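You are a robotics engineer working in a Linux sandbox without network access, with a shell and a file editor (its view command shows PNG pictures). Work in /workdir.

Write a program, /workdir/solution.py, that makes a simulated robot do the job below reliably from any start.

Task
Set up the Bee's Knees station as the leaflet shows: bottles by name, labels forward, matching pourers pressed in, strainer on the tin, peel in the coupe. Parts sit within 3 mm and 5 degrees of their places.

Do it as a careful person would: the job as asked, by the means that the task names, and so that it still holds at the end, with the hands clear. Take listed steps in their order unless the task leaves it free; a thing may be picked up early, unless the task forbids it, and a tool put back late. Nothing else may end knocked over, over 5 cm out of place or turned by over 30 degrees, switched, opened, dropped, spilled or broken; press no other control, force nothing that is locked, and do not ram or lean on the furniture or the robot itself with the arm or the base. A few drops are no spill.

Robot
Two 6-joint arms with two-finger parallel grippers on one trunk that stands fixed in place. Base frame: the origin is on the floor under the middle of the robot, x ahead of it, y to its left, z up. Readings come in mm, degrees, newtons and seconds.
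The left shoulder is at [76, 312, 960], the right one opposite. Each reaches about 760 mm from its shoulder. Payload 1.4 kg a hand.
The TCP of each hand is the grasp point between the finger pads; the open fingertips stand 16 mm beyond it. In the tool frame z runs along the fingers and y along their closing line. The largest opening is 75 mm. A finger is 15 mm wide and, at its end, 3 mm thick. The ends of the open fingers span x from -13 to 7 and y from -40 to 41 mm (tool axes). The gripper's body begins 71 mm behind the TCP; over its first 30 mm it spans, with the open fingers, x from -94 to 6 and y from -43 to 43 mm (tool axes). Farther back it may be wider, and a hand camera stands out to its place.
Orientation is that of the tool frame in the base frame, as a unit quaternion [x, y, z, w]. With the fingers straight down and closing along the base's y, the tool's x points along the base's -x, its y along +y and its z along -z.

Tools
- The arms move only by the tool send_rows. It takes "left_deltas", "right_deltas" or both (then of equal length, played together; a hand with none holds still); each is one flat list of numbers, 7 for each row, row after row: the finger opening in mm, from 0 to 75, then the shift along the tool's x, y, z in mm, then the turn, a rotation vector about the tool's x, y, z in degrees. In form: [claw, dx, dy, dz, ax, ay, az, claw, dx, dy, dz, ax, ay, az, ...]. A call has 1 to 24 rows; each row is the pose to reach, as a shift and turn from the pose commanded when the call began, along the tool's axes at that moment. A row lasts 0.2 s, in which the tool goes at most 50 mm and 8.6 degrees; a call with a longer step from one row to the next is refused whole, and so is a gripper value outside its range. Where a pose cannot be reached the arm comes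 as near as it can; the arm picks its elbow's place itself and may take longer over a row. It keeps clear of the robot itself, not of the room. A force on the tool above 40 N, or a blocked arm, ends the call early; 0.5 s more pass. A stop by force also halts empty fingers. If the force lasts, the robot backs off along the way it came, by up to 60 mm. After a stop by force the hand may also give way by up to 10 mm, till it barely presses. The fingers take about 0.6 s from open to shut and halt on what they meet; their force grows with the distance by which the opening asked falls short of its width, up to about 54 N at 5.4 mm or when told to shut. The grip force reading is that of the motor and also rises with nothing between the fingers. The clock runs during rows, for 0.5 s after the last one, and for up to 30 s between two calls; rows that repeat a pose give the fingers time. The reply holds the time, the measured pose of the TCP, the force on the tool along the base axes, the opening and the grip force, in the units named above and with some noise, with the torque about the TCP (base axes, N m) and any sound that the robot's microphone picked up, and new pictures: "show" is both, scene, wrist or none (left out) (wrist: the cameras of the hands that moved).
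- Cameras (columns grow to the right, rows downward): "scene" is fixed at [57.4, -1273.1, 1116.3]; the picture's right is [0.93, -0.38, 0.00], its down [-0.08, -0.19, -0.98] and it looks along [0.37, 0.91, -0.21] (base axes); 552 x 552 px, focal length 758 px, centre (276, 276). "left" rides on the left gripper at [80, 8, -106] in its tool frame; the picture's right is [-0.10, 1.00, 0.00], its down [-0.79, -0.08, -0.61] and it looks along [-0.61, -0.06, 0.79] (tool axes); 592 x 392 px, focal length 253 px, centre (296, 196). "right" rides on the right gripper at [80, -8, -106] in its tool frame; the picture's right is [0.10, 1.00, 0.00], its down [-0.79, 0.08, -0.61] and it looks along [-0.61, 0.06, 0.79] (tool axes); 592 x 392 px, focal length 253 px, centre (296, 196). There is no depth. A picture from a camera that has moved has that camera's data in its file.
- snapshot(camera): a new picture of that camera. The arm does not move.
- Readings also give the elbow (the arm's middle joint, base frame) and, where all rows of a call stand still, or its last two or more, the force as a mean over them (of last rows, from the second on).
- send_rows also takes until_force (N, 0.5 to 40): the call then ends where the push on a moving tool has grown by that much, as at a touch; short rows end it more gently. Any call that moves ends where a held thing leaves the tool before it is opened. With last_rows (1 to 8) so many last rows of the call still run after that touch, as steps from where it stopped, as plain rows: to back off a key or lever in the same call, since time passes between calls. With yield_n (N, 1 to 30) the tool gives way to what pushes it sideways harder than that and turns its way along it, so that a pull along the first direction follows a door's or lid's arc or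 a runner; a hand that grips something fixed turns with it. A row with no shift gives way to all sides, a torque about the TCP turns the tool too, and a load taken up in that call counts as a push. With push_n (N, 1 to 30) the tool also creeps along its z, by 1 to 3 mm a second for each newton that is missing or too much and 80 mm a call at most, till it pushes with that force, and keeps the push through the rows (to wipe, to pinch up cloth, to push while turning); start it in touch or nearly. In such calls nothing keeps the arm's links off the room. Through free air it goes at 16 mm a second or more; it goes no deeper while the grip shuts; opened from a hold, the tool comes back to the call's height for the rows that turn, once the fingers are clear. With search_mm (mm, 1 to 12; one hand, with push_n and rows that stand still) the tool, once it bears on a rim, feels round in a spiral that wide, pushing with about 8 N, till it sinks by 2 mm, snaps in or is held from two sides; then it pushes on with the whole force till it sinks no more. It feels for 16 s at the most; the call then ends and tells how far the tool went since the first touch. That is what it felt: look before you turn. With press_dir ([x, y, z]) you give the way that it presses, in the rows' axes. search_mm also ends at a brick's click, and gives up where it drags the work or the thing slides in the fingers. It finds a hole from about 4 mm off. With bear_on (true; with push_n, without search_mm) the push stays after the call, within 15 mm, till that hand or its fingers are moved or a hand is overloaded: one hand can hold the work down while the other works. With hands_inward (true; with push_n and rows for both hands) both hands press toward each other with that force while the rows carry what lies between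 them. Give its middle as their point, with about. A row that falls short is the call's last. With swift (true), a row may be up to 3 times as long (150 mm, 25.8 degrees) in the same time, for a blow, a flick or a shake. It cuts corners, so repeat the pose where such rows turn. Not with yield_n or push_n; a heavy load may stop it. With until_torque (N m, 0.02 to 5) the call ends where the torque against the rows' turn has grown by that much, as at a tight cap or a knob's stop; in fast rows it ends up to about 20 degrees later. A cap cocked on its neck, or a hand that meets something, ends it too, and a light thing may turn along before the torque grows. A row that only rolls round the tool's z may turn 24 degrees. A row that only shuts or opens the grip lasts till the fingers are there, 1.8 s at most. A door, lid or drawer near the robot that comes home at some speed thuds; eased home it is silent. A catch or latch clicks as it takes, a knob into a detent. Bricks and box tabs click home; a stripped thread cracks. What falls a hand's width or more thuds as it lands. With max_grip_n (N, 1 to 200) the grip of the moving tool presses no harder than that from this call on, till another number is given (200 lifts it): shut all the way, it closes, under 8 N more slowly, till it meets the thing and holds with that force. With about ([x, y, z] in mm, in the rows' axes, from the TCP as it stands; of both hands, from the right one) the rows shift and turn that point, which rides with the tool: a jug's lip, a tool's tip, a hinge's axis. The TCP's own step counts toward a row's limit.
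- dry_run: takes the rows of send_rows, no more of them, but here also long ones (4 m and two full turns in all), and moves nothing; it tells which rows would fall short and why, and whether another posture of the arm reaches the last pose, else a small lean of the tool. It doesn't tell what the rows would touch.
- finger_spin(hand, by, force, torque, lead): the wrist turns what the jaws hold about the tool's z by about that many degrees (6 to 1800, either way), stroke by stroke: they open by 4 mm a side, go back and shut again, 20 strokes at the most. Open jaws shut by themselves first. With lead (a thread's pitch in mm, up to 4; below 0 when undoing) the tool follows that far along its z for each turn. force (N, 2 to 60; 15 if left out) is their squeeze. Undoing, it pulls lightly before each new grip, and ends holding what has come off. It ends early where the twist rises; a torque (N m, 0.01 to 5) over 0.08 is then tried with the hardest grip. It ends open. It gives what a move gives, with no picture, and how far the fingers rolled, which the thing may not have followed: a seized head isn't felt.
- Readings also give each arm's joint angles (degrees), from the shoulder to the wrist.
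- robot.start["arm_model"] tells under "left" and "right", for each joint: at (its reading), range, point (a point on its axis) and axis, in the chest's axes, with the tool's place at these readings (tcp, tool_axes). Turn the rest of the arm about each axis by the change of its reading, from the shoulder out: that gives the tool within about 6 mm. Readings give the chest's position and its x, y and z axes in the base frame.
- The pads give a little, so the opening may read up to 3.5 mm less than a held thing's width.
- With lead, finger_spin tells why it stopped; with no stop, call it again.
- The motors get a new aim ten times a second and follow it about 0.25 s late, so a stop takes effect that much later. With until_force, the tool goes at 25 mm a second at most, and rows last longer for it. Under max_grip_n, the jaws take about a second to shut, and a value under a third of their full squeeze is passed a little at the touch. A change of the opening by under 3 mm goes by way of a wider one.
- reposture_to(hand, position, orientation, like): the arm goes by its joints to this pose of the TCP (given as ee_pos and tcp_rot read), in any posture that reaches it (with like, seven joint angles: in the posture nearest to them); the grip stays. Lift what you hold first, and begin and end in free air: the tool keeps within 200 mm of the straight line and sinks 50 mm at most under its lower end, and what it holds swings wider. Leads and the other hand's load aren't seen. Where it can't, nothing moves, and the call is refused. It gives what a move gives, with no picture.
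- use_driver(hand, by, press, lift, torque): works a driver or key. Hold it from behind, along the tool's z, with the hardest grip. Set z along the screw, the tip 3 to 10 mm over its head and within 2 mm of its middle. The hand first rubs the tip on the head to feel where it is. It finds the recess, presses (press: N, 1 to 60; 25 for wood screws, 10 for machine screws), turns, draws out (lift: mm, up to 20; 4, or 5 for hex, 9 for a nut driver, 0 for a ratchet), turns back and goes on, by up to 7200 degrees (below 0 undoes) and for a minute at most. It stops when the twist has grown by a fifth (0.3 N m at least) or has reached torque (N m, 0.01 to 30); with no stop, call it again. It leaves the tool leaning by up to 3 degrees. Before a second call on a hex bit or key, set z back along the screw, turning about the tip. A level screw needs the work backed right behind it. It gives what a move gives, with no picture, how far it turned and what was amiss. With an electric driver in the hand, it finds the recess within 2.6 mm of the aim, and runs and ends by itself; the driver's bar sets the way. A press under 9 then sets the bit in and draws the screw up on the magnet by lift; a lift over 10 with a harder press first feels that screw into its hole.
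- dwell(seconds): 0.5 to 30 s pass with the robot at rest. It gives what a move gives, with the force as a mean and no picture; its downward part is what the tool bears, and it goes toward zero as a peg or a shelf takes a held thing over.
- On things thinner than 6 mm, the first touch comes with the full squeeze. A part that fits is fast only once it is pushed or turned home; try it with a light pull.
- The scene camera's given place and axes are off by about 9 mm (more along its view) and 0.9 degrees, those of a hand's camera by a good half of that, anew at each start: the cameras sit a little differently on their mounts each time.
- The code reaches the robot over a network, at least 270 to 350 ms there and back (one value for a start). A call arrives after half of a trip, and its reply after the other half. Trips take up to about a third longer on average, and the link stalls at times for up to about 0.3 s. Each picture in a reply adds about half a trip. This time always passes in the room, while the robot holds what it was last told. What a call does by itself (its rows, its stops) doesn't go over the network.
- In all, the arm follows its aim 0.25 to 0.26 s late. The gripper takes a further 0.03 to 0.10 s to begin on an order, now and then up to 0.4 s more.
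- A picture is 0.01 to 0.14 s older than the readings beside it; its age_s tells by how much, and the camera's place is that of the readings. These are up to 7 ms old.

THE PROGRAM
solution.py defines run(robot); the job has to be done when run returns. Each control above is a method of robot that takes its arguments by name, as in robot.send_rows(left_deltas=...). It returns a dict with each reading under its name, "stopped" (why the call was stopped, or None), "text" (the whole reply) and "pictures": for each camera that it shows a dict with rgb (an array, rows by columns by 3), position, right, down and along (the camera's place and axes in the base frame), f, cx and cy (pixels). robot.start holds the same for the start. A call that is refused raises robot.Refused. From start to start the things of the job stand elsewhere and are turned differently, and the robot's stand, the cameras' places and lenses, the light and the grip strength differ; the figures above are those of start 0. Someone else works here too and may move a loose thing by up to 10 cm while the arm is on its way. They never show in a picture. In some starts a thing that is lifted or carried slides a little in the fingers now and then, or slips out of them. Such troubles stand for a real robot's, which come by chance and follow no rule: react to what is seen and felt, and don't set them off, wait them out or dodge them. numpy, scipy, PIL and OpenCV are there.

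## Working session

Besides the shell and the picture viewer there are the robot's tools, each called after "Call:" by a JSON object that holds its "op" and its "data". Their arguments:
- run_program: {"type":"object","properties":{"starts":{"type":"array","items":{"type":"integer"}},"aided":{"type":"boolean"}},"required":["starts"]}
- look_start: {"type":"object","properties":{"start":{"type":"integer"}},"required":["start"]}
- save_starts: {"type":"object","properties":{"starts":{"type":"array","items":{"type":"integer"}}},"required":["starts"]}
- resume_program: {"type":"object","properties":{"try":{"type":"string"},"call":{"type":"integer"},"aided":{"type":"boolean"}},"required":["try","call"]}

Start 0 reads:
clock: 0.0
left_ee_pos: [248.3, 476.0, 1020.1]
left_tcp_rot: [-0.001, 1.0, 0.009, 0.003]
left_wrist_force: [0.3, -0.5, 0.0]
left_moment: [0.03, 0.02, 0.02]
left_grip_width: 74.9
left_grip_force: 0.1
left_joint angles: [-36.8, 4.0, 0.0, 91.2, 83.9, 90.6, -36.7]
left_elbow: [90.9, 323.1, 1223.1]
right_ee_pos: [314.4, -112.8, 960.1]
right_tcp_rot: [-0.002, 1.0, -0.002, 0.001]
right_wrist_force: [-1.0, -0.2, 0.9]
right_moment: [-0.01, -0.01, 0.02]
right_grip_width: 74.9
right_grip_force: 0.0
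right_joint angles: [32.2, 17.7, 0.0, 88.5, 73.8, 90.3, 32.0]
right_elbow: [145.1, -246.0, 1210.9]
chest position: [-0.1, 0.0, 959.9]
chest axes: [[1.0, 0.0, 0.0], [0.0, 1.0, 0.0], [0.0, 0.0, 1.0]]
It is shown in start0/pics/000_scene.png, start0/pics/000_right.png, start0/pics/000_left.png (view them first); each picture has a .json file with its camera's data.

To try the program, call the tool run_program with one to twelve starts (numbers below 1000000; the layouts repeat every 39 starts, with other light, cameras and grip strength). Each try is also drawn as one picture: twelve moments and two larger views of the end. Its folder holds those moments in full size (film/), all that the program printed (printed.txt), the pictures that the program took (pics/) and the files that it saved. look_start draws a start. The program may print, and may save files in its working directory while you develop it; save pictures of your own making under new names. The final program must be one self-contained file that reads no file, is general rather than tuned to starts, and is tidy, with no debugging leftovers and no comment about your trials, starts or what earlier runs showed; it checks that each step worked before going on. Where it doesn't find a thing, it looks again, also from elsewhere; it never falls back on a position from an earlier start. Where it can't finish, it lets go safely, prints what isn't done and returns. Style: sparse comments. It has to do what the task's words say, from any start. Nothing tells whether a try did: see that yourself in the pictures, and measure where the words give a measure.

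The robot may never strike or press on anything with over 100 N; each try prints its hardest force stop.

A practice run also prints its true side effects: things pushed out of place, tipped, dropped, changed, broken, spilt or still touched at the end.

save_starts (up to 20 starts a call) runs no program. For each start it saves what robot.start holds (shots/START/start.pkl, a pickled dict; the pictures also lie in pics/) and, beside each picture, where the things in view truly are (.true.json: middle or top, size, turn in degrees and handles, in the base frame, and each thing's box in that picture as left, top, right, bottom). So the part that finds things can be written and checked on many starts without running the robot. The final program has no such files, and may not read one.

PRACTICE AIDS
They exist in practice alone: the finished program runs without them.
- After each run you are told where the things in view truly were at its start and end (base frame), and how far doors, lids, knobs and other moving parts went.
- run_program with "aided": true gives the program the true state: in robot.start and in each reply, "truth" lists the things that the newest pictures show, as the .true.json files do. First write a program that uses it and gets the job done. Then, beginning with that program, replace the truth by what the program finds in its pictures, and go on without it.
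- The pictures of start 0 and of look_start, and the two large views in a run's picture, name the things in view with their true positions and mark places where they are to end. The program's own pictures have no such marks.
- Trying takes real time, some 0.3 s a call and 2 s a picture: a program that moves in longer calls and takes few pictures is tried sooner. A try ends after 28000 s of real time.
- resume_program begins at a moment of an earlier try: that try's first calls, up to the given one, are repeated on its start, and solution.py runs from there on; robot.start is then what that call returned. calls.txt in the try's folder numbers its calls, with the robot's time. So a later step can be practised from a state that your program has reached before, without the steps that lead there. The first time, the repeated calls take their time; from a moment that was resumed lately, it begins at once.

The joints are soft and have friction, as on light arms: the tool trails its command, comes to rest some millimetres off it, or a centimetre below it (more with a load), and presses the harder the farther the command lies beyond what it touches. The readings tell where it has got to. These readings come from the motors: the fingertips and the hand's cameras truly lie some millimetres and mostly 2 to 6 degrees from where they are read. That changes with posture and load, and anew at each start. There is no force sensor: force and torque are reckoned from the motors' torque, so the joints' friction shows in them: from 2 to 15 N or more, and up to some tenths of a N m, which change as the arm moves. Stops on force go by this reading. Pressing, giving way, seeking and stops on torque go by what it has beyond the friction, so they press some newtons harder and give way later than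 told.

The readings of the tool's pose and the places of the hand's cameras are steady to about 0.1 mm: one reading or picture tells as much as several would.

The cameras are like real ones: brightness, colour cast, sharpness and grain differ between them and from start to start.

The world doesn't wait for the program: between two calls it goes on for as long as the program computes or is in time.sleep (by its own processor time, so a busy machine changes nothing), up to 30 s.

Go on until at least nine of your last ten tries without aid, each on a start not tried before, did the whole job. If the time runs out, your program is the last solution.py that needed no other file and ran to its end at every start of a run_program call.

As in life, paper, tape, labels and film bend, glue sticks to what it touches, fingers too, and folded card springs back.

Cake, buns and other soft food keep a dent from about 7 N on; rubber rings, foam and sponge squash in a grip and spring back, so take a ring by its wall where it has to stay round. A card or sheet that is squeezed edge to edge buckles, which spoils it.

```bash
cd /workdir; ls -laR . | head -50; cat start0/pics/*.json; nproc; free -g; python3 -c "import sys, cv2, scipy, numpy; print(sys.version, cv2.__version__, scipy.__version__, numpy.__version__)"
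```

```text
.:
total 16
drwxr-xr-x  4 agent agent 4096 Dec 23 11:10 .
drwxr-xr-x 22 root  root  4096 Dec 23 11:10 ..
drwxr-xr-x  2 agent agent 4096 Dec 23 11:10 pics
drwxr-xr-x  3 agent agent 4096 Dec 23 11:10 start0

./pics:
total 8
drwxr-xr-x 2 agent agent 4096 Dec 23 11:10 .
drwxr-xr-x 4 agent agent 4096 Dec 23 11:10 ..

./start0:
total 12
drwxr-xr-x 3 agent agent 4096 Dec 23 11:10 .
drwxr-xr-x 4 agent agent 4096 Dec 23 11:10 ..
drwxr-xr-x 2 agent agent 4096 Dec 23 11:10 pics

./start0/pics:
total 1164
drwxr-xr-x 2 agent agent   4096 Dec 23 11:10 .
drwxr-xr-x 3 agent agent   4096 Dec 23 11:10 ..
-rw-r--r-- 1 agent agent    195 Jan  1  1970 000_left.json
-rw-r--r-- 1 agent agent 302193 Jan  1  1970 000_left.png
-rw-r--r-- 1 agent agent    197 Jan  1  1970 000_right.json
-rw-r--r-- 1 agent agent 380246 Jan  1  1970 000_right.png
-rw-r--r-- 1 agent agent    196 Jan  1  1970 000_scene.json
-rw-r--r-- 1 agent agent 484228 Jan  1  1970 000_scene.png
{"position": [167.4, 482.6, 1126.1], "right": [0.0965, 0.9952, 0.0161], "down": [0.7845, -0.086, 0.6141], "along": [0.6125, -0.0466, -0.789], "f": 252.7, "cx": 296.0, "cy": 196.0, "age_s": 0.029}{"position": [233.7, -121.1, 1065.4], "right": [-0.1001, 0.9949, -0.0053], "down": [0.7862, 0.0824, 0.6125], "along": [0.6099, 0.0571, -0.7904], "f": 252.7, "cx": 296.0, "cy": 196.0, "age_s": 0.04}{"position": [57.4, -1273.1, 1116.3], "right": [0.9267, -0.3758, 0.0], "down": [-0.0772, -0.1904, -0.9787], "along": [0.3678, 0.9069, -0.2054], "f": 758.3, "cx": 276.0, "cy": 276.0, "age_s": 0.09}2
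               total        used        free      shared  buff/cache   available
Mem:               3           0           3           0           0           3
Swap:              0           0           0
3.13.15 (main, Aug  5 2026, 12:25:43) [GCC 15.3.0] 4.12.0 1.16.1 2.3.5
```

View /workdir/start0/pics/000_scene.png

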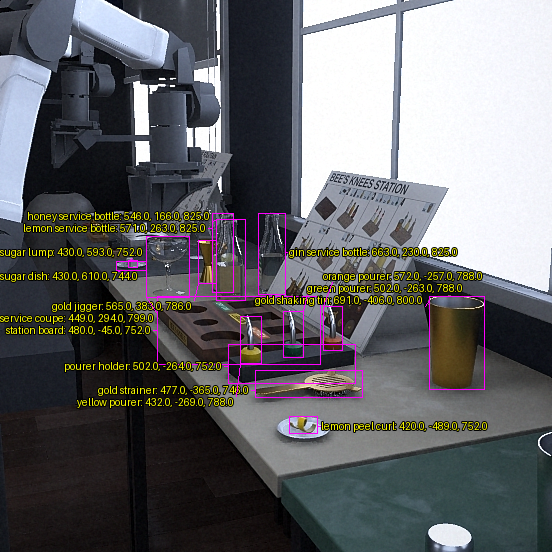

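View /workdir/start0/pics/000_right.png

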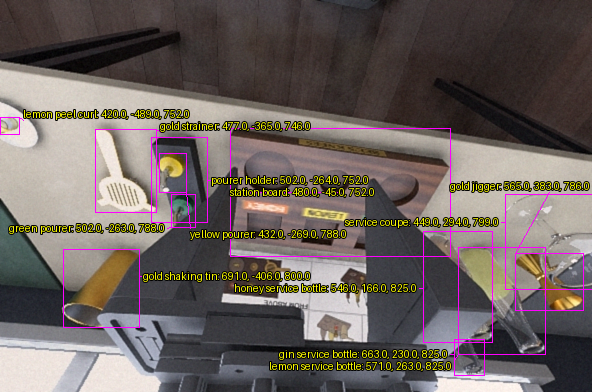

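View /workdir/start0/pics/000_left.png

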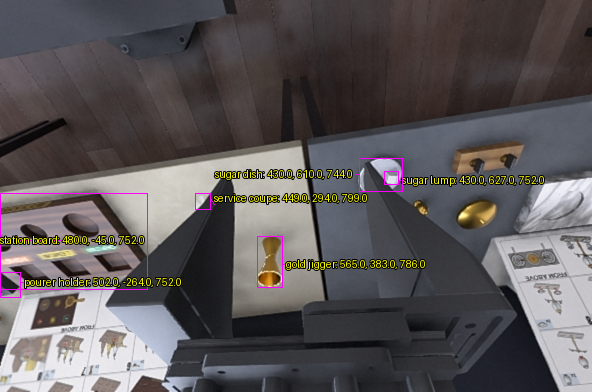

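Call:
{"op": "save_starts", "data": {"starts": [0,1,2,3,4,5,6,7,8,9,10,11,12,13,14,15,16,17,18,19]}}

```text
shots/0: start.pkl, pics/000_scene.true.json, pics/000_right.true.json, pics/000_left.true.json
shots/1: start.pkl, pics/000_scene.true.json, pics/000_right.true.json, pics/000_left.true.json
shots/2: start.pkl, pics/000_scene.true.json, pics/000_right.true.json, pics/000_left.true.json
shots/3: start.pkl, pics/000_scene.true.json, pics/000_right.true.json, pics/000_left.true.json
shots/4: start.pkl, pics/000_scene.true.json, pics/000_right.true.json, pics/000_left.true.json
shots/5: start.pkl, pics/000_scene.true.json, pics/000_right.true.json, pics/000_left.true.json
shots/6: start.pkl, pics/000_scene.true.json, pics/000_right.true.json, pics/000_left.true.json
shots/7: start.pkl, pics/000_scene.true.json, pics/000_right.true.json, pics/000_left.true.json
shots/8: start.pkl, pics/000_scene.true.json, pics/000_right.true.json, pics/000_left.true.json
shots/9: start.pkl, pics/000_scene.true.json, pics/000_right.true.json, pics/000_left.true.json
shots/10: start.pkl, pics/000_scene.true.json, pics/000_right.true.json, pics/000_left.true.json
shots/11: start.pkl, pics/000_scene.true.json, pics/000_right.true.json, pics/000_left.true.json
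shots/12: start.pkl, pics/000_scene.true.json, pics/000_right.true.json, pics/000_left.true.json
shots/13: start.pkl, pics/000_scene.true.json, pics/000_right.true.json, pics/000_left.true.json
shots/14: start.pkl, pics/000_scene.true.json, pics/000_right.true.json, pics/000_left.true.json
shots/15: start.pkl, pics/000_scene.true.json, pics/000_right.true.json, pics/000_left.true.json
shots/16: start.pkl, pics/000_scene.true.json, pics/000_right.true.json, pics/000_left.true.json
shots/17: start.pkl, pics/000_scene.true.json, pics/000_right.true.json, pics/000_left.true.json
shots/18: start.pkl, pics/000_scene.true.json, pics/000_right.true.json, pics/000_left.true.json
shots/19: start.pkl, pics/000_scene.true.json, pics/000_right.true.json, pics/000_left.true.json
```

Call:
{"op": "look_start", "data": {"start": 1}}

```text
clock: 0.0
left_ee_pos: [279.6, 437.9, 990.5]
left_tcp_rot: [-0.001, 1.0, 0.009, 0.001]
left_wrist_force: [0.2, 0.0, -0.1]
left_moment: [0.02, -0.03, -0.01]
left_grip_width: 75.1
left_grip_force: 0.1
left_joint angles: [-27.1, 5.1, 0.0, 96.9, 77.5, 90.9, -27.1]
left_elbow: [99.0, 320.0, 1222.9]
right_ee_pos: [241.3, -488.7, 959.9]
right_tcp_rot: [0.0, 1.0, -0.005, -0.004]
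right_wrist_force: [-0.5, 0.1, 0.3]
right_moment: [-0.03, -0.02, -0.02]
right_grip_width: 75.1
right_grip_force: 0.1
right_joint angles: [-39.5, 4.8, 0.0, 104.2, 70.9, 90.7, -39.5]
right_elbow: [92.0, -327.0, 1223.2]
chest position: [0.1, 0.0, 960.0]
chest axes: [[1.0, 0.0, 0.0], [0.0, 1.0, 0.0], [0.0, 0.0, 1.0]]
pictures: runs/002_start1/pics/000_scene.png, runs/002_start1/pics/000_right.png, runs/002_start1/pics/000_left.png
```

```bash
cd /workdir; ls -la shots/0 shots/0/pics; cat shots/0/pics/000_scene.true.json; echo; cat shots/0/pics/000_right.true.json; python3 -c "
import pickle
d=pickle.load(open('shots/0/start.pkl','rb'))
for k,v in d.items():
    if k=='pictures':
        for c,p in v.items(): print(c,{a:(b if a!='rgb' else b.shape) for a,b in p.items()})
    else: print(k,v)
"
```

```text
shots/0:
total 2272
drwxr-xr-x  3 agent agent    4096 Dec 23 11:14 .
drwxr-xr-x 22 agent agent    4096 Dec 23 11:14 ..
drwxr-xr-x  2 agent agent    4096 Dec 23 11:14 pics
-rw-r--r--  1 agent agent 2311144 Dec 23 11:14 start.pkl

shots/0/pics:
total 1188
drwxr-xr-x 2 agent agent   4096 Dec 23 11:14 .
drwxr-xr-x 3 agent agent   4096 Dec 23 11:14 ..
-rw-r--r-- 1 agent agent    195 Jan  1  1970 000_left.json
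-rw-r--r-- 1 agent agent 302501 Jan  1  1970 000_left.png
-rw-r--r-- 1 agent agent   2515 Jan  1  1970 000_left.true.json
-rw-r--r-- 1 agent agent    197 Jan  1  1970 000_right.json
-rw-r--r-- 1 agent agent 381578 Jan  1  1970 000_right.png
-rw-r--r-- 1 agent agent   2689 Jan  1  1970 000_right.true.json
-rw-r--r-- 1 agent agent    196 Jan  1  1970 000_scene.json
-rw-r--r-- 1 agent agent 491741 Jan  1  1970 000_scene.png
-rw-r--r-- 1 agent agent   2781 Jan  1  1970 000_scene.true.json
{"time_s": 0.0, "things": [{"name": "station board", "centre": [480.0, -45.0, 752.0], "size": [300.0, 200.0, 24.0], "yaw": -90.0, "tilt": 0, "foot_top_z": [740.0, 764.0], "box": [157, 296, 320, 364]}, {"name": "gin service bottle", "centre": [663.0, 230.0, 825.0], "size": [53.0, 53.0, 170.0], "yaw": -99.0, "tilt": 0, "foot_top_z": [740.0, 910.0], "box": [258, 213, 285, 294]}, {"name": "lemon service bottle", "centre": [571.0, 263.0, 825.0], "size": [53.0, 53.0, 170.0], "yaw": 102.0, "tilt": 0, "foot_top_z": [740.0, 910.0], "box": [212, 213, 233, 292]}, {"name": "honey service bottle", "centre": [546.0, 166.0, 825.0], "size": [53.0, 53.0, 170.0], "yaw": 88.0, "tilt": 0, "foot_top_z": [740.0, 910.0], "box": [216, 219, 245, 300]}, {"name": "gold shaking tin", "centre": [691.0, -406.0, 800.0], "size": [76.0, 74.0, 120.0], "yaw": -167.0, "tilt": 0, "foot_top_z": [740.0, 860.0], "box": [429, 296, 484, 389]}, {"name": "gold strainer", "centre": [477.0, -365.0, 746.0], "size": [145.0, 93.0, 12.0], "yaw": -180.0, "tilt": 0, "foot_top_z": [740.0, 752.0], "box": [255, 370, 362, 397]}, {"name": "gold jigger", "centre": [565.0, 383.0, 786.0], "size": [47.0, 47.0, 93.0], "yaw": 145.0, "tilt": 0, "foot_top_z": [740.0, 833.0], "box": [198, 240, 216, 283]}, {"name": "service coupe", "centre": [449.0, 294.0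, 799.0], "size": [89.0, 87.0, 118.0], "yaw": 175.0, "tilt": 0, "foot_top_z": [740.0, 858.0], "box": [146, 236, 189, 297]}, {"name": "lemon peel curl", "centre": [420.0, -489.0, 752.0], "size": [31.0, 16.0, 16.0], "yaw": -67.0, "tilt": 176, "foot_top_z": [743.0, 761.0], "box": [289, 416, 317, 433]}, {"name": "green pourer", "centre": [502.0, -263.0, 788.0], "size": [32.0, 30.0, 83.0], "yaw": -85.0, "tilt": 0, "foot_top_z": [746.0, 829.0], "box": [283, 311, 303, 357]}, {"name": "yellow pourer", "centre": [432.0, -269.0, 788.0], "size": [32.0, 30.0, 83.0], "yaw": -85.0, "tilt": 0, "foot_top_z": [746.0, 829.0], "box": [240, 316, 261, 363]}, {"name": "orange pourer", "centre": [572.0, -257.0, 788.0], "size": [32.0, 30.0, 83.0], "yaw": -85.0, "tilt": 0, "foot_top_z": [746.0, 829.0], "box": [323, 306, 342, 350]}, {"name": "pourer holder", "centre": [502.0, -264.0, 752.0], "size": [50.0, 190.0, 24.0], "yaw": -85.0, "tilt": 0, "foot_top_z": [740.0, 764.0], "box": [228, 344, 355, 383]}, {"name": "sugar lump", "centre": [430.0, 593.0, 752.0], "size": [16.0, 16.0, 16.0], "yaw": -75.0, "tilt": 0, "foot_top_z": [744.0, 760.0], "box": [128, 260, 137, 267]}, {"name": "sugar lump", "centre": [430.0, 627.0, 752.0], "size": [16.0, 16.0, 16.0], "yaw": -105.0, "tilt": 0, "foot_top_z": [744.0, 760.0]}, {"name": "sugar dish", "centre": [430.0, 610.0, 744.0], "size": [76.0, 74.0, 8.0], "yaw": -90.0, "tilt": 0, "foot_top_z": [740.0, 748.0], "box": [116, 261, 146, 270]}]}
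{"time_s": 0.0, "things": [{"name": "station board", "centre": [480.0, -45.0, 752.0], "size": [300.0, 200.0, 24.0], "yaw": -90.0, "tilt": 0, "foot_top_z": [740.0, 764.0], "box": [230, 128, 450, 256]}, {"name": "gin service bottle", "centre": [663.0, 230.0, 825.0], "size": [53.0, 53.0, 170.0], "yaw": -99.0, "tilt": 0, "foot_top_z": [740.0, 910.0], "box": [454, 339, 484, 375]}, {"name": "lemon service bottle", "centre": [571.0, 263.0, 825.0], "size": [53.0, 53.0, 170.0], "yaw": 102.0, "tilt": 0, "foot_top_z": [740.0, 910.0], "box": [458, 247, 545, 354]}, {"name": "honey service bottle", "centre": [546.0, 166.0, 825.0], "size": [53.0, 53.0, 170.0], "yaw": 88.0, "tilt": 0, "foot_top_z": [740.0, 910.0], "box": [423, 231, 492, 342]}, {"name": "gold shaking tin", "centre": [691.0, -406.0, 800.0], "size": [76.0, 74.0, 120.0], "yaw": -167.0, "tilt": 0, "foot_top_z": [740.0, 860.0], "box": [63, 249, 139, 327]}, {"name": "gold strainer", "centre": [477.0, -365.0, 746.0], "size": [145.0, 93.0, 12.0], "yaw": -180.0, "tilt": 0, "foot_top_z": [740.0, 752.0], "box": [95, 129, 156, 212]}, {"name": "gold jigger", "centre": [565.0, 383.0, 786.0], "size": [47.0, 47.0, 93.0], "yaw": 145.0, "tilt": 0, "foot_top_z": [740.0, 833.0], "box": [515, 253, 583, 310]}, {"name": "service coupe", "centre": [449.0, 294.0, 799.0], "size": [89.0, 87.0, 118.0], "yaw": 175.0, "tilt": 0, "foot_top_z": [740.0, 858.0], "box": [505, 194, 592, 289]}, {"name": "lemon peel curl", "centre": [420.0, -489.0, 752.0], "size": [31.0, 16.0, 16.0], "yaw": -67.0, "tilt": 176, "foot_top_z": [743.0, 761.0], "box": [0, 117, 19, 134]}, {"name": "green pourer", "centre": [502.0, -263.0, 788.0], "size": [32.0, 30.0, 83.0], "yaw": -85.0, "tilt": 0, "foot_top_z": [746.0, 829.0], "box": [171, 194, 195, 227]}, {"name": "yellow pourer",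 "centre": [432.0, -269.0, 788.0], "size": [32.0, 30.0, 83.0], "yaw": -85.0, "tilt": 0, "foot_top_z": [746.0, 829.0], "box": [159, 153, 186, 192]}, {"name": "orange pourer", "centre": [572.0, -257.0, 788.0], "size": [32.0, 30.0, 83.0], "yaw": -85.0, "tilt": 0, "foot_top_z": [746.0, 829.0]}, {"name": "pourer holder", "centre": [502.0, -264.0, 752.0], "size": [50.0, 190.0, 24.0], "yaw": -85.0, "tilt": 0, "foot_top_z": [740.0, 764.0], "box": [151, 137, 207, 222]}, {"name": "sugar lump", "centre": [430.0, 593.0, 752.0], "size": [16.0, 16.0, 16.0], "yaw": -75.0, "tilt": 0, "foot_top_z": [744.0, 760.0]}, {"name": "sugar lump", "centre": [430.0, 627.0, 752.0], "size": [16.0, 16.0, 16.0], "yaw": -105.0, "tilt": 0, "foot_top_z": [744.0, 760.0]}, {"name": "sugar dish", "centre": [430.0, 610.0, 744.0], "size": [76.0, 74.0, 8.0], "yaw": -90.0, "tilt": 0, "foot_top_z": [740.0, 748.0]}]}stopped None
text clock: 0.0
left_ee_pos: [248.3, 476.0, 1020.1]
left_tcp_rot: [-0.001, 1.0, 0.009, 0.003]
left_wrist_force: [0.3, -0.5, 0.0]
left_moment: [0.03, 0.02, 0.02]
left_grip_width: 74.9
left_grip_force: 0.1
left_joint angles: [-36.8, 4.0, 0.0, 91.2, 83.9, 90.6, -36.7]
left_elbow: [90.9, 323.1, 1223.1]
right_ee_pos: [314.4, -112.8, 960.1]
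right_tcp_rot: [-0.002, 1.0, -0.002, 0.001]
right_wrist_force: [-1.0, -0.2, 0.9]
right_moment: [-0.01, -0.01, 0.02]
right_grip_width: 74.9
right_grip_force: 0.0
right_joint angles: [32.2, 17.7, 0.0, 88.5, 73.8, 90.3, 32.0]
right_elbow: [145.1, -246.0, 1210.9]
chest position: [-0.1, 0.0, 959.9]
chest axes: [[1.0, 0.0, 0.0], [0.0, 1.0, 0.0], [0.0, 0.0, 1.0]]
clock 0.0
left_ee_pos [248.3, 476.0, 1020.1]
left_tcp_rot [-0.001, 1.0, 0.009, 0.003]
left_wrist_force [0.3, -0.5, 0.0]
left_moment [0.03, 0.02, 0.02]
left_grip_width 74.9
left_grip_force 0.1
left_joint angles [-36.8, 4.0, 0.0, 91.2, 83.9, 90.6, -36.7]
left_elbow [90.9, 323.1, 1223.1]
right_ee_pos [314.4, -112.8, 960.1]
right_tcp_rot [-0.002, 1.0, -0.002, 0.001]
right_wrist_force [-1.0, -0.2, 0.9]
right_moment [-0.01, -0.01, 0.02]
right_grip_width 74.9
right_grip_force 0.0
right_joint angles [32.2, 17.7, 0.0, 88.5, 73.8, 90.3, 32.0]
right_elbow [145.1, -246.0, 1210.9]
chest position [-0.1, 0.0, 959.9]
chest axes [[1.0, 0.0, 0.0], [0.0, 1.0, 0.0], [0.0, 0.0, 1.0]]
scene {'position': array([   57.4, -1273.1,  1116.3]), 'right': array([ 0.9267, -0.3758,  0.    ]), 'down': array([-0.0772, -0.1904, -0.9787]), 'along': array([ 0.3678,  0.9069, -0.2054]), 'f': 758.3, 'cx': 276.0, 'cy': 276.0, 'age_s': 0.09, 'rgb': (552, 552, 3)}
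right {'position': array([ 233.7, -121.1, 1065.4]), 'right': array([-0.1001,  0.9949, -0.0053]), 'down': array([0.7862, 0.0824, 0.6125]), 'along': array([ 0.6099,  0.0571, -0.7904]), 'f': 252.7, 'cx': 296.0, 'cy': 196.0, 'age_s': 0.04, 'rgb': (392, 592, 3)}
left {'position': array([ 167.4,  482.6, 1126.1]), 'right': array([0.0965, 0.9952, 0.0161]), 'down': array([ 0.7845, -0.086 ,  0.6141]), 'along': array([ 0.6125, -0.0466, -0.789 ]), 'f': 252.7, 'cx': 296.0, 'cy': 196.0, 'age_s': 0.029, 'rgb': (392, 592, 3)}
arm_model {'left': {'at': [-36.81, 4.03, 0.0, 91.23, 83.89, 90.59, -36.7], 'range': [[-148.0, 173.0], [-88.0, 118.0], [0.0, 0.0], [2.0, 175.0], [-88.0, 88.0], [2.0, 178.0], [-118.0, 118.0]], 'point': [[60.0, 300.0, -40.9], [76.0, 312.0, 0.0], [76.0, 312.0, 0.0], [90.9, 323.1, 263.3], [290.6, 472.5, 300.6], [323.1, 496.9, 227.2], [291.7, 473.8, 191.3]], 'axis': [[0.0, 0.0, -1.0], [-0.5992, 0.8006, 0.0], [0.0, 0.0, 0.0], [-0.5992, 0.8006, 0.0], [-0.5992, 0.8006, 0.0], [0.8005, 0.5991, 0.0148], [-0.0056, -0.0171, 0.9998]], 'slides': [False, False, False, False, False, False, False], 'tcp': [248.4, 476.0, 60.1], 'tool_axes': [[-1.0, -0.0019, -0.0056], [-0.002, 0.9999, 0.0171], [0.0056, 0.0171, -0.9998]]}, 'right': {'at': [32.24, 17.73, 0.0, 88.52, 73.76, 90.27, 32.01], 'range': [[-148.0, 173.0], [-88.0, 118.0], [0.0, 0.0], [2.0, 175.0], [-88.0, 88.0], [2.0, 178.0], [-118.0, 118.0]], 'point': [[60.0, -300.0, -40.9], [76.9, -289.3, 0.0], [76.9, -289.3, 0.0], [144.9, -246.4, 251.5], [358.1, -112.0, 240.5], [391.5, -90.9, 166.5], [358.2, -112.2, 131.2]], 'axis': [[0.0, 0.0, 1.0], [-0.5335, 0.8458, 0.0], [0.0, 0.0, 0.0], [-0.5335, 0.8458, 0.0], [-0.5335, 0.8458, 0.0], [-0.8458, -0.5335, 0.0001], [0.0024, -0.004, -1.0]], 'slides': [False, False, False, False, False, False, False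], 'tcp': [314.5, -112.8, 0.1], 'tool_axes': [[-1.0, -0.004, -0.0024], [-0.004, 1.0, -0.004], [0.0024, -0.004, -1.0]]}}
```

View /workdir/runs/002_start1/pics/000_scene.png

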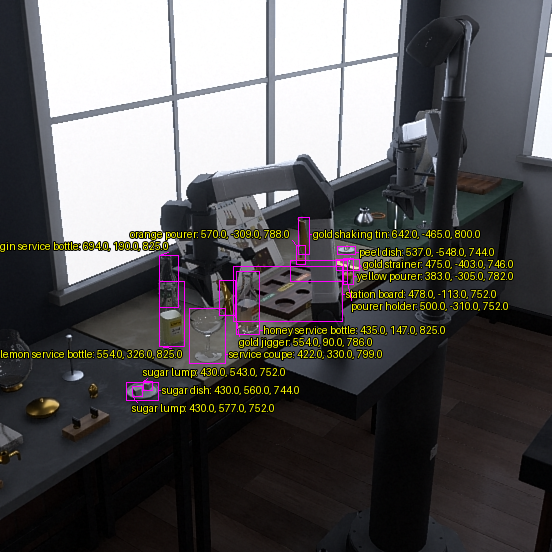

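Call:
{"op": "save_starts", "data": {"starts": [20,21,22,23,24,25,26,27,28,29,30,31,32,33,34,35,36,37,38,39]}}

```text
shots/20: start.pkl, pics/000_scene.true.json, pics/000_right.true.json, pics/000_left.true.json
shots/21: start.pkl, pics/000_scene.true.json, pics/000_right.true.json, pics/000_left.true.json
shots/22: start.pkl, pics/000_scene.true.json, pics/000_right.true.json, pics/000_left.true.json
shots/23: start.pkl, pics/000_scene.true.json, pics/000_right.true.json, pics/000_left.true.json
shots/24: start.pkl, pics/000_scene.true.json, pics/000_right.true.json, pics/000_left.true.json
shots/25: start.pkl, pics/000_scene.true.json, pics/000_right.true.json, pics/000_left.true.json
shots/26: start.pkl, pics/000_scene.true.json, pics/000_right.true.json, pics/000_left.true.json
shots/27: start.pkl, pics/000_scene.true.json, pics/000_right.true.json, pics/000_left.true.json
shots/28: start.pkl, pics/000_scene.true.json, pics/000_right.true.json, pics/000_left.true.json
shots/29: start.pkl, pics/000_scene.true.json, pics/000_right.true.json, pics/000_left.true.json
shots/30: start.pkl, pics/000_scene.true.json, pics/000_right.true.json, pics/000_left.true.json
shots/31: start.pkl, pics/000_scene.true.json, pics/000_right.true.json, pics/000_left.true.json
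shots/32: start.pkl, pics/000_scene.true.json, pics/000_right.true.json, pics/000_left.true.json
shots/33: start.pkl, pics/000_scene.true.json, pics/000_right.true.json, pics/000_left.true.json
shots/34: start.pkl, pics/000_scene.true.json, pics/000_right.true.json, pics/000_left.true.json
shots/35: start.pkl, pics/000_scene.true.json, pics/000_right.true.json, pics/000_left.true.json
shots/36: start.pkl, pics/000_scene.true.json, pics/000_right.true.json, pics/000_left.true.json
shots/37: start.pkl, pics/000_scene.true.json, pics/000_right.true.json, pics/000_left.true.json
shots/38: start.pkl, pics/000_scene.true.json, pics/000_right.true.json, pics/000_left.true.json
shots/39: start.pkl, pics/000_scene.true.json, pics/000_right.true.json, pics/000_left.true.json
```

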